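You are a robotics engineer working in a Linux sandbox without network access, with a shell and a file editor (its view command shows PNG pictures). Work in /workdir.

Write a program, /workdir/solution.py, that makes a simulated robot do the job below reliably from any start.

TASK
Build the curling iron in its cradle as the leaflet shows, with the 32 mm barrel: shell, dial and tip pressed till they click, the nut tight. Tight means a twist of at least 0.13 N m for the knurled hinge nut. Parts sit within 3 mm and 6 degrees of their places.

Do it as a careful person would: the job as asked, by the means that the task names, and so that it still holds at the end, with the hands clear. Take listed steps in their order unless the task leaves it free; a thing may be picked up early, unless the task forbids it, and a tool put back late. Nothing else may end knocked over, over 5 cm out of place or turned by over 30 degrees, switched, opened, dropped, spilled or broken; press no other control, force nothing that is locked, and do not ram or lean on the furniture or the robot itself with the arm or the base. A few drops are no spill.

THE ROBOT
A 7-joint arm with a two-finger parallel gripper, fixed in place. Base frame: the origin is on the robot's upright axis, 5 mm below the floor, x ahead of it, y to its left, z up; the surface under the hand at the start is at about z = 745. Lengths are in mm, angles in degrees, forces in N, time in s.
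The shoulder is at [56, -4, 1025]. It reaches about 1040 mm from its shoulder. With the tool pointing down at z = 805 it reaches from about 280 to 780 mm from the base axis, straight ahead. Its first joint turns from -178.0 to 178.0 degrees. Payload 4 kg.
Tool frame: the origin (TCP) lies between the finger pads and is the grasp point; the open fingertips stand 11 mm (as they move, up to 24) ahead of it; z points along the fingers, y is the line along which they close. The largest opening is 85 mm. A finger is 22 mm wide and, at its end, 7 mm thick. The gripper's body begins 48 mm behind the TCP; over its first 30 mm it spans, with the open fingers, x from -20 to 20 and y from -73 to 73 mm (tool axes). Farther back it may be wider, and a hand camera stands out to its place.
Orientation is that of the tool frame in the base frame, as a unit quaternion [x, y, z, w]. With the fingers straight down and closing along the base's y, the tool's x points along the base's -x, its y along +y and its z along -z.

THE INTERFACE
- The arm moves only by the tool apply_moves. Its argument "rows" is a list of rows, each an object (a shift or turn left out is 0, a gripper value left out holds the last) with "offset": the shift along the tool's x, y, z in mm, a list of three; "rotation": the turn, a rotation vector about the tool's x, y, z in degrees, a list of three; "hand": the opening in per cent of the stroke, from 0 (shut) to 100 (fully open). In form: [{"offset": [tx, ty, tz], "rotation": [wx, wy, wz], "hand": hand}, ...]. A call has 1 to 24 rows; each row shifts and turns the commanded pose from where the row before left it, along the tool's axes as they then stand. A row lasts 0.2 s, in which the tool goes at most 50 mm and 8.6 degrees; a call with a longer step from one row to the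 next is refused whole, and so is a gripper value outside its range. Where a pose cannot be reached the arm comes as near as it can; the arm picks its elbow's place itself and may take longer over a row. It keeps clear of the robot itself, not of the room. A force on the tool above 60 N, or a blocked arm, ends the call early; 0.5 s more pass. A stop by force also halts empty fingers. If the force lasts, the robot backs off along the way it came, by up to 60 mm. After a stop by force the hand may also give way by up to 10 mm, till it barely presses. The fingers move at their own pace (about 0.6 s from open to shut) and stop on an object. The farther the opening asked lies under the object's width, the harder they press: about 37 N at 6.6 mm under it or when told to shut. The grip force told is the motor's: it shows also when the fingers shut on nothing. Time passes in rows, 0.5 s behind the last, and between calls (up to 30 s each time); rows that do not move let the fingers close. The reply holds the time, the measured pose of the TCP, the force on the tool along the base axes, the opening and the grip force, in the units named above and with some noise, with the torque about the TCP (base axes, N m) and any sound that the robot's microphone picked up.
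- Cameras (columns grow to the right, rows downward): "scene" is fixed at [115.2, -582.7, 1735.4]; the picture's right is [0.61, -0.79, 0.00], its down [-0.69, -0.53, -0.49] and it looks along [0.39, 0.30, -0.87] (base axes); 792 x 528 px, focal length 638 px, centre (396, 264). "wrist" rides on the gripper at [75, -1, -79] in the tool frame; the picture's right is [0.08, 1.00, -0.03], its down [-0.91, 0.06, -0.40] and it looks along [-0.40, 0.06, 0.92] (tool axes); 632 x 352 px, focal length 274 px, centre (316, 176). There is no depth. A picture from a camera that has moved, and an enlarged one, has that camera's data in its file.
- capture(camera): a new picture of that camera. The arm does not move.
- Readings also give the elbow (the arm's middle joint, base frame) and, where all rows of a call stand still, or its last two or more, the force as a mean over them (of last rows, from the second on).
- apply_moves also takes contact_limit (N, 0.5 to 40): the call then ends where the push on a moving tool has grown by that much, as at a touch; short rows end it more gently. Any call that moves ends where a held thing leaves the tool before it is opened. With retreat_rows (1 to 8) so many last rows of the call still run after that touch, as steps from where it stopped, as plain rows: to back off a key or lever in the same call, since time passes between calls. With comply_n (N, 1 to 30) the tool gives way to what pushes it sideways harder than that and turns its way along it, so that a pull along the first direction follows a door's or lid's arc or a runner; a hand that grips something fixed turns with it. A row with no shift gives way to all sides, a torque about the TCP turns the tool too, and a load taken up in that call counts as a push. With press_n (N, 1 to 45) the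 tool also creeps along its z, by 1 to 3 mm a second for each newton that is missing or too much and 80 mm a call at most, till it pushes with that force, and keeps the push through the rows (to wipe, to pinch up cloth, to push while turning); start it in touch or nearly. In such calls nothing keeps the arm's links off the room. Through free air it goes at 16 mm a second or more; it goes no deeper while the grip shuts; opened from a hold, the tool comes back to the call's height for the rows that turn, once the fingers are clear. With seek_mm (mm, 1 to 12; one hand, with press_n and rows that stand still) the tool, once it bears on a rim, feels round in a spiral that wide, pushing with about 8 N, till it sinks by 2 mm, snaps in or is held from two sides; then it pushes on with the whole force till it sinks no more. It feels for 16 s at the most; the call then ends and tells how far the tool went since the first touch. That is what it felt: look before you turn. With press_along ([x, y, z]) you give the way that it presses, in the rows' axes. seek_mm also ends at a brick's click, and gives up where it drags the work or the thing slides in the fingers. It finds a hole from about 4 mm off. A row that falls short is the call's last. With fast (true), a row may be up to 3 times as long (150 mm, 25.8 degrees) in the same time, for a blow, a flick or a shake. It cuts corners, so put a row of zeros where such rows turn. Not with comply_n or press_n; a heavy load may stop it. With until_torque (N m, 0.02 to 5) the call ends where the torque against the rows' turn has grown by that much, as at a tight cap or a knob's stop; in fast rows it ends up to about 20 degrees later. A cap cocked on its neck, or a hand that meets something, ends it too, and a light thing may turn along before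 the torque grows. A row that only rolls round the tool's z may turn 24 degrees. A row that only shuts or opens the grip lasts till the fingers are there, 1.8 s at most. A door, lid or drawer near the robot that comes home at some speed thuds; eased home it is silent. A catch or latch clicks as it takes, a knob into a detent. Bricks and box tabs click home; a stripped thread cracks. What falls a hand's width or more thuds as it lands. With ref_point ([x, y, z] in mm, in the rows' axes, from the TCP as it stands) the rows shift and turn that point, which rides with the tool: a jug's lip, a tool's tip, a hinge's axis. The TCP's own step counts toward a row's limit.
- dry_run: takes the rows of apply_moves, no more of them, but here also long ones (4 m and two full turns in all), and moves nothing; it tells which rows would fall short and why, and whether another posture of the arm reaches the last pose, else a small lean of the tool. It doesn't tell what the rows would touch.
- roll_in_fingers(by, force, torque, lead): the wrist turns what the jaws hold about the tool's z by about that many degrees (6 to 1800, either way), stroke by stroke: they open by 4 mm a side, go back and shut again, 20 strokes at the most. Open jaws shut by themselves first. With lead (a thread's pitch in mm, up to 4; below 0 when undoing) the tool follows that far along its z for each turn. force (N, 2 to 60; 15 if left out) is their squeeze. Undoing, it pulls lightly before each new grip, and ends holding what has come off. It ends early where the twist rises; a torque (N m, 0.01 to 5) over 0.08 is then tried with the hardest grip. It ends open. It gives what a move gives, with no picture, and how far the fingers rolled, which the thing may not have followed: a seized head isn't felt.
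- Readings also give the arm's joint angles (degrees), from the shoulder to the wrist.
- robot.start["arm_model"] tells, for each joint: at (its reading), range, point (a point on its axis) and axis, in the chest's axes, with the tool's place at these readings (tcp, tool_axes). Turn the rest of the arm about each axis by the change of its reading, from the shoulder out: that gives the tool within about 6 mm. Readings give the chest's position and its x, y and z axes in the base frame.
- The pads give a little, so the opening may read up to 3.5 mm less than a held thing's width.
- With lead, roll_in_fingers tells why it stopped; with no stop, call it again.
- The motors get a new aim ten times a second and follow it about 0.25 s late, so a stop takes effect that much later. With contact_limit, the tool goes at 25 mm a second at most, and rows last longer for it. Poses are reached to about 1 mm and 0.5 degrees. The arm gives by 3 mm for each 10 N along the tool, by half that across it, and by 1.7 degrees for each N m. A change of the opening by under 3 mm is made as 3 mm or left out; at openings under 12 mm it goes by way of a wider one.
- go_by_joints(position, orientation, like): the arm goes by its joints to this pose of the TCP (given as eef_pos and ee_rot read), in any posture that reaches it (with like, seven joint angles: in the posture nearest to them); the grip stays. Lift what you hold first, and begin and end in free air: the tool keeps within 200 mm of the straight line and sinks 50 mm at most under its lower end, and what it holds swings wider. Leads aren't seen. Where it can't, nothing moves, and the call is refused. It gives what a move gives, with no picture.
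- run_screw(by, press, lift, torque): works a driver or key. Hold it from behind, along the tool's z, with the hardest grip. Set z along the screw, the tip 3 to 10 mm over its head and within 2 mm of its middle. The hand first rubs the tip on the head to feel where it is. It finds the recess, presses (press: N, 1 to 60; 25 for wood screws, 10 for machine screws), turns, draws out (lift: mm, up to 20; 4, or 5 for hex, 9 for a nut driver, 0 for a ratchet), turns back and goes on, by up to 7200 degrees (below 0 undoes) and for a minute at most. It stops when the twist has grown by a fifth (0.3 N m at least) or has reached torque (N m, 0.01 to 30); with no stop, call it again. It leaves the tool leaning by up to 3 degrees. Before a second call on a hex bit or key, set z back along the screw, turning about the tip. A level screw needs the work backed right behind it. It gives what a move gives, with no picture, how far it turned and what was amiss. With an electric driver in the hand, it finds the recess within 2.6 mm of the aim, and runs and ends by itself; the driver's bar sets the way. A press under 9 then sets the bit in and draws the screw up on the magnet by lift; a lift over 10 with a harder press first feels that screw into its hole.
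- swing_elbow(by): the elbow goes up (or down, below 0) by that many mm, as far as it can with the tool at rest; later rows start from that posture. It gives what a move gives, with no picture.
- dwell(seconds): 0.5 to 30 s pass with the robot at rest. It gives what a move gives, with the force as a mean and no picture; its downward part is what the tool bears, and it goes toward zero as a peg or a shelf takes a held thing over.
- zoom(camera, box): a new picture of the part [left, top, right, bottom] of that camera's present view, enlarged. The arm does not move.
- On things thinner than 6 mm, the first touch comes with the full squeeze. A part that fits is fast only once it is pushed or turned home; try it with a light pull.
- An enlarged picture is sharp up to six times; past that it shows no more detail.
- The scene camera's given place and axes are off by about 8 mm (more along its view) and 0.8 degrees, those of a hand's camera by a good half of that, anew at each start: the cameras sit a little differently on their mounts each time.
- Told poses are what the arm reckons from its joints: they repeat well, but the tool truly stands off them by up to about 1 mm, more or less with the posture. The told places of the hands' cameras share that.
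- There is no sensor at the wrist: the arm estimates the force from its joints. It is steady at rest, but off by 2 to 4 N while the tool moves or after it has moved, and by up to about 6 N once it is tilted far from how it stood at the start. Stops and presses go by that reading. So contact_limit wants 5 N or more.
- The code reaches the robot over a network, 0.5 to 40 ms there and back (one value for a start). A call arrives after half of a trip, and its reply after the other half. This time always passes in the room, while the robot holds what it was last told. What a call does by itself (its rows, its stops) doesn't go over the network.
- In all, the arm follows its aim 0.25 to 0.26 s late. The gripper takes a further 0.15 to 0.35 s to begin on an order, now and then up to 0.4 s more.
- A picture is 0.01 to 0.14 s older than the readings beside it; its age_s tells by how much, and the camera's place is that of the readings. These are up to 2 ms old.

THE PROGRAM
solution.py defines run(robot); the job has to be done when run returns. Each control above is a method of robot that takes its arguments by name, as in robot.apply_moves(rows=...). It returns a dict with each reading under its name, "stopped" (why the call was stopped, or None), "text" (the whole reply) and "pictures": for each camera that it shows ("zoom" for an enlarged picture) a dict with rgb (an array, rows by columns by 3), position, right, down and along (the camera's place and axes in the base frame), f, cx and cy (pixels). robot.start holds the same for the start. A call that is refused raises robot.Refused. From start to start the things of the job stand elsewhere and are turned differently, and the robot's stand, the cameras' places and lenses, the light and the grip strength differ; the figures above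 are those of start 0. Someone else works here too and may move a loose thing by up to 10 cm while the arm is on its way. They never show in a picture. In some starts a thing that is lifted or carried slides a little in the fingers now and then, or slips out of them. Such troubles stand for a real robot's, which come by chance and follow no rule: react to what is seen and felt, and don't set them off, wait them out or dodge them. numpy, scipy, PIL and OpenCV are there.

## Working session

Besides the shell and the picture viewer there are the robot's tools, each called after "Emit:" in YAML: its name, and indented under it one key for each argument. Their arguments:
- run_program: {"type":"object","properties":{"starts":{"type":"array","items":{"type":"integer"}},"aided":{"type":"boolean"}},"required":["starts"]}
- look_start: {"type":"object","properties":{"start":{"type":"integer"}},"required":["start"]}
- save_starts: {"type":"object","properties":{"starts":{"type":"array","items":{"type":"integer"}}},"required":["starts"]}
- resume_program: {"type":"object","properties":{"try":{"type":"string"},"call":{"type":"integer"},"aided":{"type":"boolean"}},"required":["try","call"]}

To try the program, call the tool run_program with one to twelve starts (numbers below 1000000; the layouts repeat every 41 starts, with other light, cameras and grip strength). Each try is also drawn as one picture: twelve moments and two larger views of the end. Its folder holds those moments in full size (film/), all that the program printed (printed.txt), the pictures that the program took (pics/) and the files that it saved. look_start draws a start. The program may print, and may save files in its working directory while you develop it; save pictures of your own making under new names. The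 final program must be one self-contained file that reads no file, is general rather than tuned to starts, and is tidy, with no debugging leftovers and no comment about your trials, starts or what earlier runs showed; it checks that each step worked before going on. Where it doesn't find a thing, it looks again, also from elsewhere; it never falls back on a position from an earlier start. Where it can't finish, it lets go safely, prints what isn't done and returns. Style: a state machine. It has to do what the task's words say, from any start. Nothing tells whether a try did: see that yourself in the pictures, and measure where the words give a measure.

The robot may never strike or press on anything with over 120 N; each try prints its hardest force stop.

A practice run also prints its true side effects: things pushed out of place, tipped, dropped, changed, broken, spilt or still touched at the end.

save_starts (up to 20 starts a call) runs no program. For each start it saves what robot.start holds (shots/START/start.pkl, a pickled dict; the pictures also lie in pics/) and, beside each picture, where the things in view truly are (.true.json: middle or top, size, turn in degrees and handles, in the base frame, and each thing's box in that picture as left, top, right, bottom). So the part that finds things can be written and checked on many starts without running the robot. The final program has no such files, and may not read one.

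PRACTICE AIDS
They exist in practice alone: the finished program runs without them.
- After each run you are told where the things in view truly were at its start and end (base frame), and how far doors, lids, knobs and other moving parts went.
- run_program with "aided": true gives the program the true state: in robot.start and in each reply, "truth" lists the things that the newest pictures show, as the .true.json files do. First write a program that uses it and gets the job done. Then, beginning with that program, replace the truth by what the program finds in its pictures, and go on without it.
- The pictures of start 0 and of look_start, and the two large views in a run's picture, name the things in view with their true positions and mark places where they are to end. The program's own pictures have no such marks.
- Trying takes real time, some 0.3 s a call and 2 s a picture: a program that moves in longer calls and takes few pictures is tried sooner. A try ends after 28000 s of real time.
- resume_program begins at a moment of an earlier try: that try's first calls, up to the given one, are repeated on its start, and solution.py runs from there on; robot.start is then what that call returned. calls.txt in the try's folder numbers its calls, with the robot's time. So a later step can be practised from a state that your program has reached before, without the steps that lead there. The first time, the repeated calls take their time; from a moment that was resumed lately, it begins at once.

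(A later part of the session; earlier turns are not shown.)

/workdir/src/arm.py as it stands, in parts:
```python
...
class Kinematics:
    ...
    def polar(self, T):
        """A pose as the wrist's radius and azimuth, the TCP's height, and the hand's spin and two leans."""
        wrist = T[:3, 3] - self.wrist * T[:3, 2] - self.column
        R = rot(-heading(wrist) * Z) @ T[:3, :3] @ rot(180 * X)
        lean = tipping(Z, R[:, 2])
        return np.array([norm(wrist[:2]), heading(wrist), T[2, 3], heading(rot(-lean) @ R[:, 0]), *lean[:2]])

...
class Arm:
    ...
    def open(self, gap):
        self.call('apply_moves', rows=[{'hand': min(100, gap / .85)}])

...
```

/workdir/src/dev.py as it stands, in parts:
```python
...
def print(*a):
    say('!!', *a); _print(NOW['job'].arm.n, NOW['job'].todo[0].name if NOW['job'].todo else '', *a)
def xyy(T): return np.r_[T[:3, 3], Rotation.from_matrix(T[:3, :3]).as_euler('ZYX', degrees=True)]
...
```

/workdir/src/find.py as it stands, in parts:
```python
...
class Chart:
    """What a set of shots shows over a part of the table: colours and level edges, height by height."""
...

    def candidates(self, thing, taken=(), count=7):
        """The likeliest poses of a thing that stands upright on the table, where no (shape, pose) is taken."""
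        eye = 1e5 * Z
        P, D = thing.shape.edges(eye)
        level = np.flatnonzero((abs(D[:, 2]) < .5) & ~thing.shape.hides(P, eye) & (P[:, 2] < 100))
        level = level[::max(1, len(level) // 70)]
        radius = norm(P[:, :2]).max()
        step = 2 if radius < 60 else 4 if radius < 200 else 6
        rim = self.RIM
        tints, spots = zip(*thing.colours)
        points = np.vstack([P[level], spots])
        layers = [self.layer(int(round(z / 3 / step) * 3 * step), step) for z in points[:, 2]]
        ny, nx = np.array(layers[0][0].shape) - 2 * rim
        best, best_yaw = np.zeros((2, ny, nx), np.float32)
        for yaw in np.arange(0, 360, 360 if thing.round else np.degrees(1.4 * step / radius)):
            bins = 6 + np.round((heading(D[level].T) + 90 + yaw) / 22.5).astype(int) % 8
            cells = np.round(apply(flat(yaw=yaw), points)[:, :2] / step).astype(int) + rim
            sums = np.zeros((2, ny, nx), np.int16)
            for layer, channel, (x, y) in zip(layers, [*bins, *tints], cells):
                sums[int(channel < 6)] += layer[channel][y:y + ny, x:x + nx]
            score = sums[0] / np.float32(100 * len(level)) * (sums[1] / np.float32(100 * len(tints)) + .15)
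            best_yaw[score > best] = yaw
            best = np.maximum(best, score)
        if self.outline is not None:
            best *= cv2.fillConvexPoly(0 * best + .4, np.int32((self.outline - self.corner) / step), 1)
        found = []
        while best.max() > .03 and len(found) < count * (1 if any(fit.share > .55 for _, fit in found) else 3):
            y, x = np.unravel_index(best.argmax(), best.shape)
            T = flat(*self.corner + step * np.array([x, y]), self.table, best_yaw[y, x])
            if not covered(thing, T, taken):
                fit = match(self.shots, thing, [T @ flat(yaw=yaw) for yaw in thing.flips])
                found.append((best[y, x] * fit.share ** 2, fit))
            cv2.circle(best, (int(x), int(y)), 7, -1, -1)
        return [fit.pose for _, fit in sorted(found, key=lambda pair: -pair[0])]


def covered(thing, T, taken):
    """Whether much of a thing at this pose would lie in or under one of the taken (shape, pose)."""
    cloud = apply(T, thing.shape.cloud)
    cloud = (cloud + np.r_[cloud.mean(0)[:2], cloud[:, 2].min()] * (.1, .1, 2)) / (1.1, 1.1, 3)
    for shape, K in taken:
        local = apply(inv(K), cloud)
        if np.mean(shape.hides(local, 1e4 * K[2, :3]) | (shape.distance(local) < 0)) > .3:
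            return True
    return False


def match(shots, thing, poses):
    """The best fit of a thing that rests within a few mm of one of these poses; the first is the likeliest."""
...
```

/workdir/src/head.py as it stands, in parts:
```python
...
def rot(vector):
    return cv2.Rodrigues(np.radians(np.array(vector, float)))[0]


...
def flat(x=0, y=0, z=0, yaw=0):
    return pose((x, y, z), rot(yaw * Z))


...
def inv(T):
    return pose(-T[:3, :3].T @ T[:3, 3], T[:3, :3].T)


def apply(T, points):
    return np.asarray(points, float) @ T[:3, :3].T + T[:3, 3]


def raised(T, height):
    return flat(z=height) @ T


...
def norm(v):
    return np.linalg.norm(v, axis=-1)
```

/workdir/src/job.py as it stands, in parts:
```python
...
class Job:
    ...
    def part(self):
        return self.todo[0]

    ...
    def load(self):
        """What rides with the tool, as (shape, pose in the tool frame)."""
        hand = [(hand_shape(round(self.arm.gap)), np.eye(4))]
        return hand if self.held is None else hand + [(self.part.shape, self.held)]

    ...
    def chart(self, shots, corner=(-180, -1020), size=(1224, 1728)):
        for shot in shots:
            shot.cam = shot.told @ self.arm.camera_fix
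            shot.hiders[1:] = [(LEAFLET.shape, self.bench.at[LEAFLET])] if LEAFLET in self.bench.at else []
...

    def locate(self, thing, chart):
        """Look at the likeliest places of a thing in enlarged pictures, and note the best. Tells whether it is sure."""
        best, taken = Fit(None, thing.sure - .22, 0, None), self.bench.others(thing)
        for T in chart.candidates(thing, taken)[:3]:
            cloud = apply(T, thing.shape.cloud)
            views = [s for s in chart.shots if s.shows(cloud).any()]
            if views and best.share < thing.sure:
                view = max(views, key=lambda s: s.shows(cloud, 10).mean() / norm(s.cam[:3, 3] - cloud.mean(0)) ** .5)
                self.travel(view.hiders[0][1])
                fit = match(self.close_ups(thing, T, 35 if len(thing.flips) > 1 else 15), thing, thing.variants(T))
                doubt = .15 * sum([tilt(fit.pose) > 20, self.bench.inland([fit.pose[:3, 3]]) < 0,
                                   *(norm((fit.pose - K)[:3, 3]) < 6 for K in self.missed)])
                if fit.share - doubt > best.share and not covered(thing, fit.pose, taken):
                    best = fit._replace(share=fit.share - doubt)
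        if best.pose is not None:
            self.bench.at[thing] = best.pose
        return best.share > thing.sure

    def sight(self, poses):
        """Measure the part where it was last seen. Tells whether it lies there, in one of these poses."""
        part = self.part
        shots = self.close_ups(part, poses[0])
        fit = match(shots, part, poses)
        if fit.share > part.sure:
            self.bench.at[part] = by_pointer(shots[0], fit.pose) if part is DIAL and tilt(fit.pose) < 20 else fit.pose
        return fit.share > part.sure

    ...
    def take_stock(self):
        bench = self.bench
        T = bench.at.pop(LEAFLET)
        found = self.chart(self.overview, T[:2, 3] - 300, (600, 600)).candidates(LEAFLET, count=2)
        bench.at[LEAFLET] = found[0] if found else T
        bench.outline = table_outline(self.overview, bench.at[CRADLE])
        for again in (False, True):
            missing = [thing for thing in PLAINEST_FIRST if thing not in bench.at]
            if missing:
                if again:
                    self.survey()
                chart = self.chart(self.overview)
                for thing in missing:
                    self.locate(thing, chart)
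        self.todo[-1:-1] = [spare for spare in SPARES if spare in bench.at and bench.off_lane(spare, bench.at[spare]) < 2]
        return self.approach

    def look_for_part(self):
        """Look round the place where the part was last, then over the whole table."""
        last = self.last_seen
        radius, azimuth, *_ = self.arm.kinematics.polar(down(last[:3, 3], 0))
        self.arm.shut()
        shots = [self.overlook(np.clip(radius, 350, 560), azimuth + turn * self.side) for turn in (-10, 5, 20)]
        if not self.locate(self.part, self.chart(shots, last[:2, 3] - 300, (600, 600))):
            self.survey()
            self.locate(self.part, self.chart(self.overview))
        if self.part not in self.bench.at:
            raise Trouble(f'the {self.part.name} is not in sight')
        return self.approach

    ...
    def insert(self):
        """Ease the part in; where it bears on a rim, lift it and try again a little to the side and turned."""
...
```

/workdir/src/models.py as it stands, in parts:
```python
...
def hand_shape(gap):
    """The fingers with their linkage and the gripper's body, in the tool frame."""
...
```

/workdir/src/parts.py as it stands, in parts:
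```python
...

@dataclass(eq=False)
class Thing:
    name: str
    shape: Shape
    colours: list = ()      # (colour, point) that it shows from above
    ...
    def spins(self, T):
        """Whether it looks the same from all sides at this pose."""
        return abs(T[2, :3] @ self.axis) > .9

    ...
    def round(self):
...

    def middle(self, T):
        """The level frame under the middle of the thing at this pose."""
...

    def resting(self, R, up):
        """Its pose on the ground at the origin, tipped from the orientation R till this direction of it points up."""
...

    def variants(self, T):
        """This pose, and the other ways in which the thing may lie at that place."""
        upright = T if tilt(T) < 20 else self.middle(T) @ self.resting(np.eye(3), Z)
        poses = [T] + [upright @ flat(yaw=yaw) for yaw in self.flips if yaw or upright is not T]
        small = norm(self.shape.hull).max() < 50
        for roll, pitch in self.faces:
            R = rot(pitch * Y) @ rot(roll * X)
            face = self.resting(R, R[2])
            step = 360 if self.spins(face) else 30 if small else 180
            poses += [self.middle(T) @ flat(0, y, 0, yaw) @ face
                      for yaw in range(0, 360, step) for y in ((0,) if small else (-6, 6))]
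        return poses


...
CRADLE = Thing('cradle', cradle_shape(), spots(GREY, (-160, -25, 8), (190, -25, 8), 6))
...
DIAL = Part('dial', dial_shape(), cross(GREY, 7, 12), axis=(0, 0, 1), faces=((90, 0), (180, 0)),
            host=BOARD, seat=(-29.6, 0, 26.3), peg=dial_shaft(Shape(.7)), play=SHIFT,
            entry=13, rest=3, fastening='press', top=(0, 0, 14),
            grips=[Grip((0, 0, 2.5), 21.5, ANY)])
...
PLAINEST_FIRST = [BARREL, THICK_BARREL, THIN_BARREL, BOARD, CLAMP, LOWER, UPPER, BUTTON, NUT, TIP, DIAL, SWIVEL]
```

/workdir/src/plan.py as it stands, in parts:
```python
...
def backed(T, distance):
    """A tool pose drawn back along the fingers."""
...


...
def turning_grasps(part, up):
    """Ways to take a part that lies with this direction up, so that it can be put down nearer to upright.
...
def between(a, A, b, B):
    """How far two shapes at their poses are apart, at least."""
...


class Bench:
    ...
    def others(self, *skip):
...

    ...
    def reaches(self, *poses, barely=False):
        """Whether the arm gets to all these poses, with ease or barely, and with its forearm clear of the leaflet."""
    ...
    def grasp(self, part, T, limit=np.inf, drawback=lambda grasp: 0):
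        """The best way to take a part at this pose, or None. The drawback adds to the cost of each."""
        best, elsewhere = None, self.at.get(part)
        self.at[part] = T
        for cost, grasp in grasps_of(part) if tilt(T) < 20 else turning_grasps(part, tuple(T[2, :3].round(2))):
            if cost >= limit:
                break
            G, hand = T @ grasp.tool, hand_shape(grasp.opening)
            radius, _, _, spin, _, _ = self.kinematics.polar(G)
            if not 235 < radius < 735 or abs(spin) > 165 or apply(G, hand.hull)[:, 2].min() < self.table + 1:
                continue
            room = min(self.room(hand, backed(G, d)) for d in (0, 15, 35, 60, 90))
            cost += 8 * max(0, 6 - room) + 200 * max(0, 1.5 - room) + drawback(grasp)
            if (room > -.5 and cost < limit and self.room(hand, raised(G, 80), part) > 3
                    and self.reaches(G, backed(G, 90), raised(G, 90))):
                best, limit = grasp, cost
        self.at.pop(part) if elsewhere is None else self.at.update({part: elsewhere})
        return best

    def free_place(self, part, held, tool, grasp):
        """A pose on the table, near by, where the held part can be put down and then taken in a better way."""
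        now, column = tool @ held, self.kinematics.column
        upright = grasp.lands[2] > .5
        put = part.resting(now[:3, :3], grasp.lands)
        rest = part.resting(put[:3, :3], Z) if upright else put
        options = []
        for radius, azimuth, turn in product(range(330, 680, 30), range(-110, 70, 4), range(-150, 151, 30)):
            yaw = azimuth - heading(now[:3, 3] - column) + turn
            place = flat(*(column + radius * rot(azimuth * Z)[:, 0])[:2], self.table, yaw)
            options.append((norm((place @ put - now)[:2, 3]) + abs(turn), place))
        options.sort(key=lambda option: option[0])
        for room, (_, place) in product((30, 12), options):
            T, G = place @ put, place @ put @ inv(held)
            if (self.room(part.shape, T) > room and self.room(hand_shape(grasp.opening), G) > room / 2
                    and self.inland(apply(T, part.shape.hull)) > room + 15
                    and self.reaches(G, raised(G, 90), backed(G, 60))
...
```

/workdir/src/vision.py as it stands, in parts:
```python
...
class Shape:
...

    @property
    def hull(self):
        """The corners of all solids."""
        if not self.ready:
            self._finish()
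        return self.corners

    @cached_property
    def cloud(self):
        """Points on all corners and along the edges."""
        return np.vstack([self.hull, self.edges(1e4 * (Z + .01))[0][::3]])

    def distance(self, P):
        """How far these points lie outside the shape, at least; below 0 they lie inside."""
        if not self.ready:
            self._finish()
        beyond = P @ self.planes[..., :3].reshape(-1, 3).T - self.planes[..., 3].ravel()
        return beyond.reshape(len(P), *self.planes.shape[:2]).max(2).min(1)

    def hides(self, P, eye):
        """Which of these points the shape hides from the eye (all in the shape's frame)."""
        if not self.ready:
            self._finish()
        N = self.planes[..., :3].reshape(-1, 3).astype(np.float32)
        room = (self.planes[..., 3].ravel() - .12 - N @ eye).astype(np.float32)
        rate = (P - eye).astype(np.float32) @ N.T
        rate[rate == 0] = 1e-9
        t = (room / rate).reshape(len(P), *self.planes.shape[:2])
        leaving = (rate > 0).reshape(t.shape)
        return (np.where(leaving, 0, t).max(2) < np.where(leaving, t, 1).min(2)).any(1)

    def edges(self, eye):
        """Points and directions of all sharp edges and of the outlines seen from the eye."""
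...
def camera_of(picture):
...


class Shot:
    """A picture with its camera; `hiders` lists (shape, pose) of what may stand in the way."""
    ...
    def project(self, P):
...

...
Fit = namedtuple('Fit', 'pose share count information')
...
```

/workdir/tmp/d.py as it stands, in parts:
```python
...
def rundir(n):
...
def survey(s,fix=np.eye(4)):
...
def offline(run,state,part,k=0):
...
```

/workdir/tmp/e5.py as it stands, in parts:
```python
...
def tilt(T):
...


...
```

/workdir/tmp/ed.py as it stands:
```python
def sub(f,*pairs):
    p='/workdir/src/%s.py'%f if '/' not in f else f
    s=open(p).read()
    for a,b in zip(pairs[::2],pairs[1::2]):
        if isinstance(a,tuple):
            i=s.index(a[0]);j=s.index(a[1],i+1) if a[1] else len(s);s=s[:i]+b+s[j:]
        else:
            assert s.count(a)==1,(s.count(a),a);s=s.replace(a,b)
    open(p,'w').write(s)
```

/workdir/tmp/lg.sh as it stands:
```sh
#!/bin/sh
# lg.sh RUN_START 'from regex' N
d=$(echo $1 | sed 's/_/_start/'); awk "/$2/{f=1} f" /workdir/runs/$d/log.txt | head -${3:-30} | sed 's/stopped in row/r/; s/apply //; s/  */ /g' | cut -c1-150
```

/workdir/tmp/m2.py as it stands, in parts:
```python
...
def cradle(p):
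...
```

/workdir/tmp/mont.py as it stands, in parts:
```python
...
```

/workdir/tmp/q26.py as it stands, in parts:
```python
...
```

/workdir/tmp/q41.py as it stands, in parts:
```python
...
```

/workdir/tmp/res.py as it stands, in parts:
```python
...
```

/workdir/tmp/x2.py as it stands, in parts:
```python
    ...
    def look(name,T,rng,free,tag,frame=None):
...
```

```bash
cd /workdir && cat tmp/d.py; ls runs/054_start179/pics | grep png | awk -F_ '$1>545 && $1<580' | tr '\n' ' '
```

```text
import sys,os,json,glob; sys.path.insert(0,'/workdir/tmp')
for f in os.environ.get('SRC','head vision models find parts arm plan job').split():
    if os.path.exists(f'/workdir/src/{f}.py'): exec(open(f'/workdir/src/{f}.py').read())
import pickle,time
from mont import mont
np.set_printoptions(precision=2,suppress=True,linewidth=170)
SH=dict(lower=lower_shell_shape(),barrel=barrel_shape(),board=board_shape(),swivel=swivel_shape(),button=button_shape(),upper=upper_shell_shape(),dial=dial_shape(),clamp=clamp_shape(),nut=nut_shape(),tip=tip_shape(),cradle=cradle_shape())
def wrap(a): return (a+180)%360-180
def xyy(T): return np.r_[T[:3,3],Rotation.from_matrix(T[:3,:3]).as_euler('ZYX',degrees=True)]
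def bright(rgb):
    im=np.ascontiguousarray(rgb[...,::-1]); return (np.clip(im/np.percentile(im,99.5),0,1)**0.7*255).astype(np.uint8)
import re
def rundir(n):
    a=str(n).split('_');return glob.glob('/workdir/runs/%03d_'%int(a[0])+('start'+a[1] if len(a)>1 else '*'))[0]
@lru_cache(None)
def picfiles(run):
    d=rundir(run);f=sorted(glob.glob(d+'/pics/*.png'),key=lambda s:int(os.path.basename(s).split('_')[0]))
    f=[x[:-4] for x in f if not os.path.basename(x).startswith('000')]
    calls=[int(l.split()[0]) for l in open(d+'/calls.txt') if l.split()[-1] in('zoom','capture')]
    if os.path.exists(d+'/snaps.pkl'):
        n0=pickle.load(open(d+'/snaps.pkl','rb'))[0]['n'];calls=[c for c in calls if c>n0];f=f[-len(calls):]
    return f,dict(zip(calls,f))
def picture(run,m):
    f,byc=picfiles(run);b=f[m['k']-1] if 'k' in m else byc[m['n']]
    p=json.load(open(b+'.json'));p['rgb']=cv2.imread(b+'.png')[...,::-1];return p
def load_shot(run,m,fix=None):
    s=Shot(picture(run,m),m['fix'] if fix is None else fix,[(hand_shape(round(m['gap'])),m['T'])]);s.meta=m;return s
def load_log(run): return pickle.load(open(rundir(run)+'/log.pkl','rb'))
def overlay(shot,items,k=1):
    im=cv2.resize(bright(shot.rgb),None,fx=k,fy=k,interpolation=cv2.INTER_CUBIC)
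    for shape,T in items:
        e=Edges(shot,shape,T,1,3000)
        if not e.n: continue
        o,w,mm=e.nearest(0,.4)
        for (u,v),oo,ww,good in zip(e.uv,o,w,mm):
            cv2.circle(im,(int(((u+.5)*k-.5)*16),int(((v+.5)*k-.5)*16)),16,(0,255,0) if good else (255,0,255),-1,cv2.LINE_AA,4)
    return im
def label(im,t):
    cv2.putText(im,t,(4,14),0,.5,(0,0,0),3);cv2.putText(im,t,(4,14),0,.5,(0,255,255),1);return im

NAMES={'lower handle shell':('lower',flat(14,0)),'medium barrel':('barrel',flat(yaw=180)@flat(57)),'thin barrel':('thin',flat(yaw=180)@flat(57)),'thick barrel':('thick',flat(yaw=180)@flat(57)),'control board':('board',flat()),'cord swivel':('swivel',flat(-15.5)),'power button':('button',flat()),'iron clamp':('clamp',flat(-23,16.5)),'upper handle shell':('upper',flat()),'heat dial':('dial',flat()),'knurled hinge nut':('nut',flat()),'cool tip':('tip',flat()),'leaflet':('leaflet',flat())}
SH.update(thin=barrel_shape(12.5),thick=barrel_shape(19),leaflet=leaflet_shape())
def survey(s,fix=np.eye(4)):
    P=pickle.load(open(f'/workdir/data/survey{s}.pkl','rb'));tr={}
    for p in P:
        for t in p['truth'] or []: tr[t['name']]=t
    z=np.median([t['foot_top_z'][0] for n,t in tr.items() if n in NAMES])
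    T={NAMES[n][0]:flat(*t['centre'][:2],z,t['yaw'])@NAMES[n][1] for n,t in tr.items() if n in NAMES}
    shots=[Shot(p,fix,[(hand_shape(round(p['gap'])),p['T'])]) for p in P]
    return shots,T,z,tr
TH=dict(lower=LOWER,barrel=BARREL,thin=THIN_BARREL,thick=THICK_BARREL,board=BOARD,swivel=SWIVEL,button=BUTTON,clamp=CLAMP,upper=UPPER,dial=DIAL,nut=NUT,tip=TIP,leaflet=LEAFLET,cradle=CRADLE)
SH.update({t.name:t.shape for t in TH.values()});BY={t.name:t for t in TH.values()};SH.update({'peg '+t.name:t.peg for t in STEPS if t.peg})

def offline(run,state,part,k=0):
    S=[s for s in pickle.load(open(rundir(run)+'/snaps.pkl','rb')) if s['state']==state and part in (s['todo']+['end'])[0]][k]
    class R: pass
    r=R();r.start=dict(S['start']);r.start['pictures']={'wrist':dict(S['start']['pictures']['wrist'],rgb=np.zeros((352,632,3),np.uint8))}
    job=Job(r);by=dict(BY,robot=COLUMN);a=job.arm;a.aim=a.pose=S['aim'];a.camera_fix=S['fix']
    vars(job).update(S['job']);job.todo=[by[n] for n in S['todo']];job.grasp=S['grasp'] and Grasp(*S['grasp'])
    job.bench.at={by[n]:T for n,T in S['at'].items()};job.bench.table=S['table'];job.bench.outline=S.get("outline")
    if job.grasp: a.reply['finger_gap']=job.grasp.width
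    return job

def overview(run):
    """the first survey's shots of a run, with the job as it was after take_stock"""
    L=load_log(run);j=offline(run,'approach','lower');shots=[load_shot(run,m) for m in [e for e in L if e['tag']=='find_cradle'][-1]['shots']]
    j.overview=shots;tr={}
    for e in L[::-1]:
        if e['state'] in('find_cradle','take_stock'):
            for t in e['truth'] or []: tr[t['name']]=t
    j.true={TH[NAMES[n][0]]:flat(*t['centre'][:2],j.bench.table,t['yaw'])@NAMES[n][1] for n,t in tr.items() if n in NAMES}
    return j
548_zoom.png 555_zoom.png 562_wrist.png 565_wrist.png 570_wrist.png 574_zoom.png 577_zoom.png 
```

```bash
cd /workdir && cat > tmp/q43.py <<'E'
exec(open('/workdir/tmp/d.py').read())
run='054_179';j=offline(run,'look_for_part','dial');j.arm.reply['finger_gap']=0
def shot(n):
    b=rundir(run)+'/pics/%d_wrist'%n;p=json.load(open(b+'.json'));p['rgb']=cv2.imread(b+'.png')[...,::-1]
    return Shot(p,j.arm.camera_fix,[(hand_shape(0),camera_of(p)@inv(j.arm.mount))])
S=[shot(n) for n in (562,565,570)]
C=j.bench.at[CRADLE];print('true',apply(inv(C),(419,-396,759)),'last',apply(inv(C),j.last_seen[:3,3]))
ims=[]
for s in S:
    u,v=s.project(np.array([419,-396,759.])).astype(int);print(u,v)
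    ims.append(cv2.resize(np.pad(s.rgb,((60,60),(80,80),(0,0)))[v:v+120,u:u+160,::-1],None,fx=2.5,fy=2.5,interpolation=cv2.INTER_CUBIC))
cv2.imwrite('tmp/a.png',np.hstack(ims))
j.chart(S)
c=Chart(S,j.bench.table+8,cv2.convexHull(np.float32(apply(C,CRADLE.shape.hull[:4])[:,:2])),C[:2,3]-240,(480,480))
for T in c.candidates(DIAL,j.bench.others(DIAL)): print(apply(inv(C),T[:3,3]))
E
python3 tmp/q43.py
```

```text
true [146.81 -48.43  18.82] last [195.24 -64.99  65.76]
314 33
315 133
336 209
[213.06 -26.7    7.94]
[213.67 -44.18   7.92]
[212.08   3.74   7.93]
[ 71.08 -76.9    7.94]
```

View /workdir/tmp/a.png

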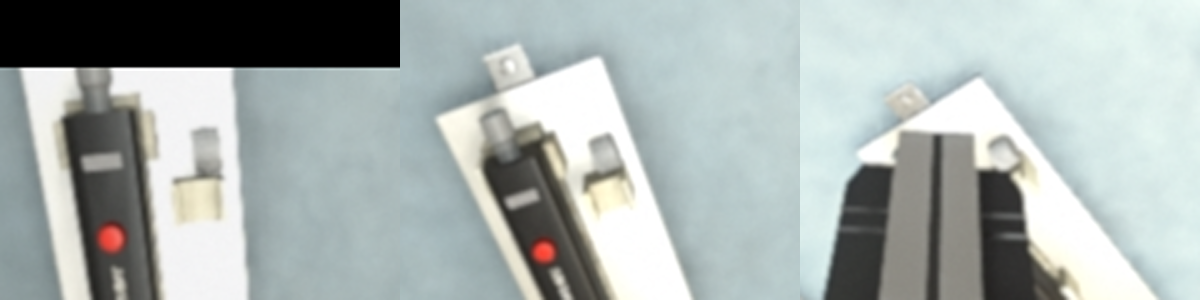

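```bash
cd /workdir && cat > tmp/e18.py <<'E'
import sys;sys.path.insert(0,'tmp')
from ed import sub
sub('parts',('    def variants(self, T):','\n\n@dataclass(eq=False)\nclass Part'),'''    @cached_property
    def tumbled(self):
        """Its poses at the origin on its other faces."""
        return [self.resting(R, R[2]) for R in (rot(pitch * Y) @ rot(roll * X) for roll, pitch in self.faces)]

    def variants(self, T):
        """This pose, and the other ways in which the thing may lie at that place."""
        upright = T if tilt(T) < 20 else self.middle(T) @ self.resting(np.eye(3), Z)
        poses = [T] + [upright @ flat(yaw=yaw) for yaw in self.flips if yaw or upright is not T]
        small = norm(self.shape.hull).max() < 50
        for face in self.tumbled:
            step = 360 if self.spins(face) else 30 if small else 180
            poses += [self.middle(T) @ flat(0, y, 0, yaw) @ face
                      for yaw in range(0, 360, step) for y in ((0,) if small else (-6, 6))]
        return poses
''')
sub('find',('    def candidates(self, thing','        radius = norm(P'),'''    def candidates(self, thing, taken=(), face=np.eye(4), count=7):
        """The likeliest poses of a thing that rests like the face, where no (shape, pose) is taken."""
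        eye = 1e5 * face[2, :3]
        P, D = thing.shape.edges(eye)
        P, D, hidden = apply(face, P), D @ face[:3, :3].T, thing.shape.hides(P, eye)
        level = np.flatnonzero((abs(D[:, 2]) < .5) & ~hidden & (P[:, 2] < 100))
        level = level[::max(1, len(level) // 70)]
''',
'np.vstack([P[level], spots])','np.vstack([P[level], apply(face, spots)])',
'360 if thing.round else np.degrees','360 if thing.spins(face) else np.degrees',
('            if not covered(thing, T, taken):','                found.append'),'''            if not covered(thing, T @ face, taken):
                fit = match(self.shots, thing, [T @ flat(yaw=yaw) @ face for yaw in thing.flips])
''')
sub('job',('    def locate(self','            cloud = apply(T, thing.shape.cloud)'),'''    def locate(self, thing, chart, face=np.eye(4)):
        """Look at the likeliest places of a thing in enlarged pictures, and give the best fit."""
        best, taken = Fit(None, 0, 0, None), self.bench.others(thing)
        for T in chart.candidates(thing, taken, face)[:3]:
''',
('        if best.pose is not None:\n            self.bench.at[thing]','    def sight(self'),'''        return best

    def track_down(self, thing, chart):
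        """The best fit of a thing that may lie on any face, on the table or on the plate of the cradle."""
        plate = apply(self.bench.at[CRADLE], CRADLE.shape.hull[4:8])
        on_plate = Chart(chart.shots, plate[0, 2], np.float32(plate[:, :2]), plate.mean(0)[:2] - 210, (420, 420))
        best = Fit(None, 0, 0, None)
        for ground, face in product((chart, on_plate), (np.eye(4), *thing.tumbled)):
            if best.share < thing.sure:
                best = max(best, self.locate(thing, ground, face), key=lambda fit: fit.share)
        return best

    def note(self, thing, fit):
        """Take a fit for the thing's place if it is good enough to be worth a closer look."""
        if fit.share > thing.sure - .22:
            self.bench.at[thing] = fit.pose

''',
('        for again in (False, True):','        self.todo[-1:-1]'),'''        chart = self.chart(self.overview)
        for thing in PLAINEST_FIRST:
            self.note(thing, self.locate(thing, chart))
        missing = [thing for thing in PLAINEST_FIRST if thing not in bench.at]
        if missing:
            self.survey()
            chart = self.chart(self.overview)
        for thing in missing:
            self.note(thing, self.track_down(thing, chart))
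''',
('        if not self.locate(self.part, self.chart(shots','        if self.part not in self.bench.at'),'''        fit = self.track_down(self.part, self.chart(shots, last[:2, 3] - 300, (600, 600)))
        if fit.share < self.part.sure:
            self.survey()
            fit = max(fit, self.track_down(self.part, self.chart(self.overview)), key=lambda fit: fit.share)
        self.note(self.part, fit)
''')
E
python3 tmp/e18.py && cat >> tmp/q43.py <<'E'
plate = apply(C, CRADLE.shape.hull[4:8])
c = Chart(S, plate[0, 2], np.float32(plate[:, :2]), plate.mean(0)[:2] - 210, (420, 420))
for face in DIAL.tumbled:
  t=time.time()
  for T in c.candidates(DIAL,j.bench.others(DIAL),face): print(apply(inv(C),DIAL.middle(T)[:3,3]))
  print(time.time()-t)
T=c.candidates(DIAL,j.bench.others(DIAL),DIAL.tumbled[0])[0]
g=j.bench.grasp(DIAL,T,drawback=j.drawback);print(g and (j.arm.kinematics.polar(T@g.tool),g[1:]))
E
python3 tmp/q43.py
```

```text
true [146.81 -48.43  18.82] last [195.24 -64.99  65.76]
314 33
315 133
336 209
[213.06 -26.7    7.94]
[213.67 -44.18   7.92]
[212.08   3.74   7.93]
[ 71.08 -76.9    7.94]
[146.27 -50.36   8.06]
[32.42 28.25  8.  ]
[47.3  27.94  7.98]
[148.71 -33.82   8.  ]
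[96.41 27.88  8.01]
[192.09 -60.97   7.91]
[194.89  25.55   8.01]
0.2836332321166992
[141.88 -47.67   8.  ]
[190.65 -57.71   8.  ]
[32.1  22.73  8.  ]
[213.07 -26.5    8.01]
[190.04 -15.31   8.01]
[189.57  30.97   8.  ]
[46.31 30.54  8.  ]
[146.77 -34.32   7.98]
[ 40.59 -21.42   7.99]
[101.81 -57.36   7.99]
[168.03 -57.67   7.91]
[ 63.89 -25.52   8.03]
[-80.43 -57.27   7.94]
[ -4.57 -57.37   7.92]
[ 83.19 -57.3    7.93]
[ 41.01 -57.34   7.93]
[ 60.26 -57.31   7.97]
[-55.12 -57.25   7.94]
[ 77.35 -26.33   8.  ]
[ 18.12 -57.2    7.97]
[-27.95 -57.22   7.96]
0.8454196453094482
None
```

```bash
cd /workdir && cat >> tmp/q43.py <<'E'
b=j.bench;b.at[DIAL]=T;print(xyy(inv(C)@T))
for cost,g in turning_grasps(DIAL,tuple(T[2,:3].round(2))):
    G=T@g.tool;h=hand_shape(g.opening)
    print(cost,g.opening,(inv(C)@G)[:3,2],b.kinematics.polar(G)[3].round(),{t.name:round(between(h,G,t.shape,K),1) for t,K in b.at.items() if between(h,G,t.shape,K)<3},b.reaches(G, backed(G, 90), raised(G, 90)))
E
python3 tmp/q43.py | tail -29 | cut -c1-130;  sed -n '/def fingertips/,$p' src/models.py
```

```text
[ 146.31  -57.36   18.46 -179.7     0.     90.  ]
0 35 [ 0.   -0.64 -0.77] -170.0 {'cradle': np.float64(-6.9), 'board': np.float64(1.1), 'swivel': np.float64(-0.5), 'button': np.fl
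0 27 [ 0.   -0.64 -0.77] -170.0 {'cradle': np.float64(-7.5), 'board': np.float64(2.9), 'swivel': np.float64(-2.7), 'button': np.fl
0 35 [ 0.   -0.64 -0.77] 10.0 {'cradle': np.float64(-6.9), 'board': np.float64(1.1), 'swivel': np.float64(-0.5), 'button': np.floa
0 27 [ 0.   -0.64 -0.77] 10.0 {'cradle': np.float64(-7.5), 'board': np.float64(2.9), 'swivel': np.float64(-2.7), 'button': np.floa
2 35 [ 0.   -0.57 -0.82] -170.0 {'cradle': np.float64(-6.2), 'swivel': np.float64(0.1), 'button': np.float64(-2.2), 'upper shell':
2 27 [ 0.   -0.57 -0.82] -170.0 {'cradle': np.float64(-6.7), 'swivel': np.float64(-1.5), 'button': np.float64(0.1), 'upper shell':
2 35 [ 0.   -0.57 -0.82] 10.0 {'cradle': np.float64(-6.2), 'swivel': np.float64(0.1), 'button': np.float64(-2.2), 'upper shell': n
2 27 [ 0.   -0.57 -0.82] 10.0 {'cradle': np.float64(-6.7), 'swivel': np.float64(-1.5), 'button': np.float64(0.1), 'upper shell': n
4 35 [ 0.   -0.77 -0.64] -171.0 {'cradle': np.float64(-7.0), 'lower shell': np.float64(-0.7), 'board': np.float64(-3.0), 'swivel':
4 27 [ 0.   -0.77 -0.64] -171.0 {'cradle': np.float64(-7.8), 'lower shell': np.float64(-1.0), 'board': np.float64(-1.6), 'swivel':
4 35 [ 0.   -0.77 -0.64] 9.0 {'cradle': np.float64(-7.0), 'lower shell': np.float64(-0.7), 'board': np.float64(-3.0), 'swivel': np
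4 27 [ 0.   -0.77 -0.64] 9.0 {'cradle': np.float64(-7.8), 'lower shell': np.float64(-1.0), 'board': np.float64(-1.6), 'swivel': np
6 35 [ 0.   -0.5  -0.87] -170.0 {'cradle': np.float64(-4.4), 'swivel': np.float64(1.6), 'button': np.float64(-0.7), 'upper shell':
6 27 [ 0.   -0.5  -0.87] -170.0 {'cradle': np.float64(-4.9), 'swivel': np.float64(0.7), 'button': np.float64(0.7), 'upper shell': 
6 35 [ 0.   -0.5  -0.87] 10.0 {'cradle': np.float64(-4.4), 'swivel': np.float64(1.6), 'button': np.float64(-0.7), 'upper shell': n
6 27 [ 0.   -0.5  -0.87] 10.0 {'cradle': np.float64(-4.9), 'swivel': np.float64(0.7), 'button': np.float64(0.7), 'upper shell': np
8 35 [ 0.   -0.82 -0.57] -171.0 {'cradle': np.float64(-7.9), 'lower shell': np.float64(-3.3), 'board': np.float64(-4.1), 'swivel':
8 27 [ 0.   -0.82 -0.57] -171.0 {'cradle': np.float64(-8.0), 'lower shell': np.float64(-4.0), 'board': np.float64(-4.4), 'swivel':
8 35 [ 0.   -0.82 -0.57] 9.0 {'cradle': np.float64(-7.9), 'lower shell': np.float64(-3.3), 'board': np.float64(-4.1), 'swivel': np
8 27 [ 0.   -0.82 -0.57] 9.0 {'cradle': np.float64(-8.0), 'lower shell': np.float64(-4.0), 'board': np.float64(-4.4), 'swivel': np
10 35 [ 0.   -0.34 -0.94] -169.0 {'cradle': np.float64(-4.8), 'upper shell': np.float64(-0.6)} False
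10 27 [ 0.   -0.34 -0.94] -169.0 {'cradle': np.float64(-5.1), 'upper shell': np.float64(-1.1), 'dial': np.float64(2.5)} False
10 35 [ 0.   -0.34 -0.94] 11.0 {'cradle': np.float64(-4.8), 'upper shell': np.float64(-0.6)} True
10 27 [ 0.   -0.34 -0.94] 11.0 {'cradle': np.float64(-5.1), 'upper shell': np.float64(-1.1), 'dial': np.float64(2.5)} True
112 35 [ 0.  0. -1.] -167.0 {'cradle': np.float64(-7.9)} False
112 27 [ 0.  0. -1.] -167.0 {'cradle': np.float64(-8.0), 'dial': np.float64(2.5)} False
112 35 [ 0.  0. -1.] 13.0 {'cradle': np.float64(-7.9)} True
112 27 [ 0.  0. -1.] 13.0 {'cradle': np.float64(-8.0), 'dial': np.float64(2.5)} True
def fingertips(gap):
    """How far the fingertips stand ahead of the TCP at this opening."""
    return np.interp(gap, (13, 25, 42, 59, 85), (24.3, 23.6, 21.5, 18.3, 11.3))


@lru_cache(None)
def hand_shape(gap):
    """The fingers with their linkage and the gripper's body, in the tool frame."""
    s, tip, g = Shape(), fingertips(gap), gap / 2
    for k in (-1, 1):
        s.box(-11.5, 11.5, k * (g - .6), k * (g + 6.7), tip - 37.5, tip + .3, edges=False)
        s.box(-7.5, 7.5, k * (g + 6), k * (g + 13), tip - 46, tip - 8, edges=False)
        knuckle = [(g, tip - 43), (g + 13, tip - 43), (24, -85), (4, -85)]
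        link = [(g + 13, tip - 45), (g + 28, tip - 45), (58 + .35 * g, tip - 78), (58 + .35 * g, -95), (30, -95)]
        for outline, half in ((knuckle, 19.5), (link, 13.5)):
            s.prism([(k * y, z) for y, z in outline], -half, half, 0, edges=False)
    s.box(40, 104, -22, 22, -125, -90, edges=False).box(40, 95, -48, 48, -185, -135, edges=False)
    return s.box(-20, 20, -38, 38, -80, -48, edges=False).box(-40, 40, -45, 45, -350, -78, edges=False)
```

```bash
cd /workdir && cat > tmp/e19.py <<'E'
import sys;sys.path.insert(0,'tmp')
from ed import sub
sub('plan',('    swings, spares = enumerate','        back, lands ='),'''    swings, spares = [(*swing, 0, 0) for swing in part.swings], (8,) if part.waist else (14, 6)
    swings += product([0], [0], [0], (0, 25, -25)) if part.waist else product((0, 25, -25), [0], (0, 90), (0, 7, -7))
    for (rank, (lean, turn, yaw, aside)), axis, side, spare in product(enumerate(swings), axes, (1, -1), spares):
        axis = rot(yaw * up) @ axis
''',
"        opening = round(width + spare)\n","        middle, opening = middle + aside * R[:, 0], round(width + spare)\n")
E
python3 tmp/e19.py && python3 tmp/q43.py | sed -n '36,37p' | cut -c1-200; python3 tmp/res.py 054_179 recover dial 0
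```

```text
[ 18.12 -57.2    7.97]
[-27.95 -57.22   7.96]
054_start179 511
```

```bash
cd /workdir && python3 tmp/q43.py | sed -n '38p' | cut -c1-200; python3 tmp/q43.py | tail -72 | grep True | awk '$2<25' | sed 's/np.float64//g' | cut -c1-150
```

```text
0.953777551651001
118 20 [ 0.  0. -1.] -77.0 {'cradle': (-0.0), 'dial': (2.4)} True
118 20 [ 0.  0. -1.] 103.0 {'cradle': (-0.0), 'dial': (2.4)} True
120 20 [ 0.  0. -1.] -76.0 {'cradle': (2.1), 'dial': (2.4)} True
120 20 [ 0.  0. -1.] 103.0 {'cradle': (-3.0), 'dial': (2.4)} True
122 20 [ 0.  0. -1.] -77.0 {'cradle': (-3.0), 'dial': (2.4)} True
122 20 [ 0.  0. -1.] 104.0 {'cradle': (2.1), 'dial': (2.4)} True
130 20 [ 0.42  0.   -0.91] -92.0 {'cradle': (-3.2), 'button': (1.4), 'upper shell': (-0.8), 'dial': (2.4)} True
130 20 [ 0.42  0.   -0.91] 88.0 {'cradle': (-3.2), 'button': (1.4), 'upper shell': (-0.8), 'dial': (2.4)} True
132 20 [ 0.42  0.   -0.91] -91.0 {'cradle': (-0.4), 'button': (2.8), 'upper shell': (-0.8), 'dial': (2.4)} True
132 20 [ 0.42  0.   -0.91] 87.0 {'cradle': (-3.2), 'upper shell': (-0.8), 'dial': (2.4)} True
134 20 [ 0.42  0.   -0.91] -93.0 {'cradle': (-3.2), 'upper shell': (-0.8), 'dial': (2.4)} True
134 20 [ 0.42  0.   -0.91] 89.0 {'cradle': (-0.4), 'button': (2.8), 'upper shell': (-0.8), 'dial': (2.4)} True
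142 20 [-0.42 -0.   -0.91] -63.0 {'cradle': (-0.6), 'upper shell': (1.5), 'dial': (2.4)} True
142 20 [-0.42 -0.   -0.91] 117.0 {'cradle': (-0.6), 'upper shell': (1.5), 'dial': (2.4)} True
144 20 [-0.42 -0.   -0.91] -62.0 {'cradle': (1.9), 'dial': (2.4)} True
144 20 [-0.42 -0.   -0.91] 116.0 {'cradle': (-7.0), 'upper shell': (-0.8), 'dial': (2.4)} True
146 20 [-0.42 -0.   -0.91] -64.0 {'cradle': (-7.0), 'upper shell': (-0.8), 'dial': (2.4)} True
146 20 [-0.42 -0.   -0.91] 118.0 {'cradle': (1.9), 'dial': (2.4)} True
```

Emit:
resume_program:
  try: "054_start179"
  call: 511
  aided: true

```text
start 179: the program ran to its end; ended at 1252 s after 443 calls; force stops 0; side effects: none; picture: runs/055_start179/film.png
truly, at the start (base frame, mm): lower handle shell middle [487.0, -670.0, 764.0], turned 99.0 degrees; medium barrel middle [701.0, 15.0, 756.0], turned 59.0 degrees; control board middle [317.0, -489.0, 758.0], turned -141.0 degrees; cord swivel middle [285.0, -371.0, 749.0], turned 149.0 degrees; power button middle [609.0, -74.0, 749.0], turned 27.0 degrees; iron clamp middle [412.0, -185.0, 753.0], turned 51.0 degrees; upper handle shell middle [372.0, -579.0, 748.0], turned -105.0 degrees; heat dial middle [165.0, -465.0, 747.0], turned 140.0 degrees; knurled hinge nut middle [654.0, -256.0, 747.0], turned 159.0 degrees; cool tip middle [619.0, 97.0, 755.0], turned 164.0 degrees
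truly, at the end (base frame, mm): lower handle shell middle [504.0, -361.0, 781.0], turned -125.0 degrees; medium barrel middle [585.0, -243.0, 774.0], turned -135.0 degrees; cord swivel middle [448.0, -442.0, 774.0], turned -125.0 degrees; iron clamp middle [527.0, -298.0, 783.0], turned -125.0 degrees; upper handle shell middle [496.0, -373.0, 783.0], turned -125.0 degrees; heat dial middle [513.0, -348.0, 798.0], turned -125.0 degrees; knurled hinge nut middle [554.0, -289.0, 803.0], turned -117.0 degrees; cool tip middle [641.0, -161.0, 774.0], turned -156.0 degrees
954  The curling iron is built.
cpu 33
```

```bash
cd /workdir && tmp/lg.sh 055_179 'RECOVER' 50 | grep -v '^ [0-9]' | cut -c1-110; python3 tmp/q26.py '054*'; python3 tmp/q41.py '054*' | grep tries; tmp/lg.sh 054_180 'CARRY clamp' 22
```

```text
511 t592 cpu1 RECOVER dial 
512 t594 cpu1 APPROACH dial 
512 t594 cpu1 LOOK_FOR_PART dial 
 #0 locate dial 1 0.42 [-8.39 6.8 10.4 82.65 42.17 42.17]
 #1 locate dial 1 0.41 [ 5.78 7.75 10.4 86.96 -27.31 -27.31]
 #2 locate dial 1 0.54 [ 4.87 -8.41 10.4 53.37 -89.69 -89.69]
 #3 locate dial 1 0.70 [ 8.73 0.01 12.23 0. -89.19 -0. ]
 #4 locate dial 1 0.49 [ 7.13 -0. 9.15 -0. -39.56 -0. ]
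 #5 locate dial 1 0.62 [-1. 0. -0.59 -0. -0.9 -0. ]
 #6 locate dial 1 0.41 [ -8.23 -7.14 3.6 -82.3 43.13 -43.13]
 #7 locate dial 1 0.39 [ 6.11 -7.8 3.6 -86.24 -30.35 30.35]
 #8 locate dial 1 0.17 [ 2.35 1.28 14. -180. 0. -0. ]
 #9 locate dial 1 0.98 [-10.03 2.32 10.4 81.76 44.58 44.58]
545 t629 cpu7 APPROACH dial 
 #10 sight dial 1 0.98 [ 0.97 0.02 0.55 -0. 0.2 0. ]
 #11 sight dial 1 0.99 [ 0.3 0.06 0.1 -0. -0.19 0. ]
552 t638 cpu8 TAKE dial polar [535. -48. 775. -74. -0. 0.] final False opening 20 width 14.0
560 t646 cpu8 SET_DOWN dial 
565 t653 cpu9 INSPECT dial 
565 t653 cpu9 APPROACH dial 
565 t653 cpu9 LOOK_FOR_PART dial 
 #12 locate dial 1 0.72 [-7.93 8.32 10.4 83.6 39.4 39.4 ]
 #13 locate dial 1 0.33 [ 4.93 1.01 10.39 89.44 11.72 11.72]
 #14 locate dial 1 0.43 [ 4.57 3.92 10.4 89.97 2.88 2.88]
 #15 locate dial 1 0.80 [ 6.15 0. 12.82 0. -170.64 -0. ]
 #16 locate dial 1 0.39 [ 4.49 -0.01 -0.18 -0. 0.72 0. ]
 #17 locate dial 1 0.43 [ 5.42 -0.02 0.3 -0. -0.21 -0. ]
 #18 locate dial 1 0.68 [ -2.03 3.75 3.6 -37.46 104.44 -104.44]
 #19 locate dial 1 0.82 [ 3.3 0.51 3.6 -46.35 -96.71 96.71]
 #20 locate dial 1 0.80 [ 10.54 0.14 3.6 -45.89 -97.14 97.14]
 #21 locate dial 1 0.46 [ -9.29 -7.19 10.4 37.52 104.39 104.39]
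 #22 locate dial 1 0.79 [ 3.61 -0.82 10.39 45.73 -97.29 -97.29]
 #23 locate dial 1 0.50 [-1.22 0.29 -0. -0. 0. -0. ]
 #24 locate dial 1 0.50 [-1. -0. 2.04 0. 3.43 -0. ]
 #25 locate dial 1 0.63 [-5.09 -0. 0.89 -0. 1.74 0. ]
 #26 locate dial 1 0.56 [ 3.04 0. 11.51 0. -81.61 -0. ]
 #27 locate dial 1 0.70 [ 7.56 4.29 3.59 -45.31 -97.67 97.67]
 #28 locate dial 1 0.78 [ 3.26 0.64 3.61 -45.9 -97.14 97.14]
 #29 locate dial 1 0.46 [ -9.19 7.12 3.6 -38.12 103.9 -103.9 ]
 #30 locate dial 1 0.85 [ 5.31 -4.83 10.39 45.96 -97.08 -97.08]
 #31 locate dial 1 0.90 [ 9.42 -6.9 10.39 46.3 -96.75 -96.75]
655 t748 cpu22 APPROACH dial 
 #32 sight dial 1 0.91 [ 1.23 0.04 -0.05 -0. -0.34 0. ]
 #33 sight dial 1 0.97 [-0.38 -0.02 -0.03 0. 0.25 0. ]
663 t763 cpu23 TAKE dial polar [301. -64. 768. 25. 15. -32.] final False opening 35 width 20.8
668 t769 cpu23 SET_DOWN dial 
barrel [-144.     0.5   -7. ] max dev [0.4 2.1 0. ] 054_184 yaw  tilt 0000000
 board [13.1  0.7  1. ] max dev [1.3 0.8 1. ] 054_182 yaw (np.float64(0.0), np.float64(0.0)) tilt 0000000
swivel [98.8  0.1 -8. ] max dev [0.9 1.3 1. ] 054_180 yaw (np.float64(0.0), np.float64(1.0)) tilt 3430030
button [43.8  0.9  5. ] max dev [0.4 0.8 0. ] 054_184 yaw  tilt 0000000
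 shell [13.6  0.2  1. ] max dev [0.7 1.1 1. ] 054_186 yaw (np.float64(0.0), np.float64(1.0)) tilt 0000000
t dial [-16.2   0.5  17. ] max dev [0.7 1.2 0. ] 054_184 yaw (np.float64(-1.0), np.float64(1.0)) tilt 0000000
 clamp [-66.9 -16.6   2. ] max dev [1.2 0.9 0. ] 054_184 yaw (np.float64(-1.0), np.float64(0.0)) tilt 1100010
ge nut [-88.    0.1  21. ] max dev [0.3 0.9 1. ] 054_186 yaw  tilt 0000000
ol tip [-244.    -0.1   -7. ] max dev [0.7 2.3 1. ] 054_181 yaw  tilt 0000000
lower shell tries 12121111
32 mm barrel tries 92232239
board tries 11111111
swivel tries 11111343
button tries 11111111
upper shell tries 25222222
dial tries 9111111
clamp tries 11111111
nut tries 1111111
tip tries 1111111
606 t681 cpu49 CARRY clamp 
 #113 sight_held clamp 3 0.90 [ 0.02 0.05 -0.01 -0.15 -0.1 -0.05]
 #114 sight_held clamp 3 0.89 [-0.06 0.41 0.15 -0.83 -0.11 -0.08]
 #115 sight_cradle cradle 1 0.95 [ 0.1 0.08 0.14 0. -0. -0.02]
 #116 sight_host peg clamp 1 0.98 [ 0.92 0.7 0. -0. 0. -0. ]
613 t685 cpu49 INSERT clamp 
 615 6 err [-0.34 -0.59 11.44] rot [ 0.1 -0.1 0.1] F [-0.7, 2.5, 1.7] gap 5.5 
615 t691 cpu49 LAY clamp 
 #117 sight_held clamp 3 0.89 [-0.08 0.01 0.05 -0.06 -0.09 0. ]
 #118 sight_held clamp 3 0.89 [-0.16 0.54 0.41 -1.05 0.25 -0.09]
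 620 6 err [-0.49 0.25 0.34] rot [ 0.2 -0.3 -0.1] F [-0.4, 2.9, 4.0] gap 5.3 
620 t695 cpu50 RELEASE clamp 
624 t699 cpu50 CHECK clamp 
 #119 sight_cradle cradle 1 0.98 [ 0.1 0.2 0.05 0. 0. -0.01]
 #120 sight_built clamp 6 0.90 [ 0.15 2.27 1.36 6.6 -1.76 -1.25]
 #121 sight_built clamp 6 0.90 [ 0.15 2.27 1.35 6.6 -1.78 -1.24]
!! check: the clamp does not sit as it should
637 t708 cpu50 RECOVER clamp 
637 t708 cpu50 APPROACH clamp 
 #122 sight clamp 3 0.92 [-0.29 0.05 -0.05 0. 0.01 0.05]
 #123 sight clamp 3 0.92 [ 0.1 0.1 0.04 -0. -0. -0.01]
648 t718 cpu50 TAKE clamp polar [478. -34. 800. 92. -1. -7.] final True opening 19 width 5.4
```

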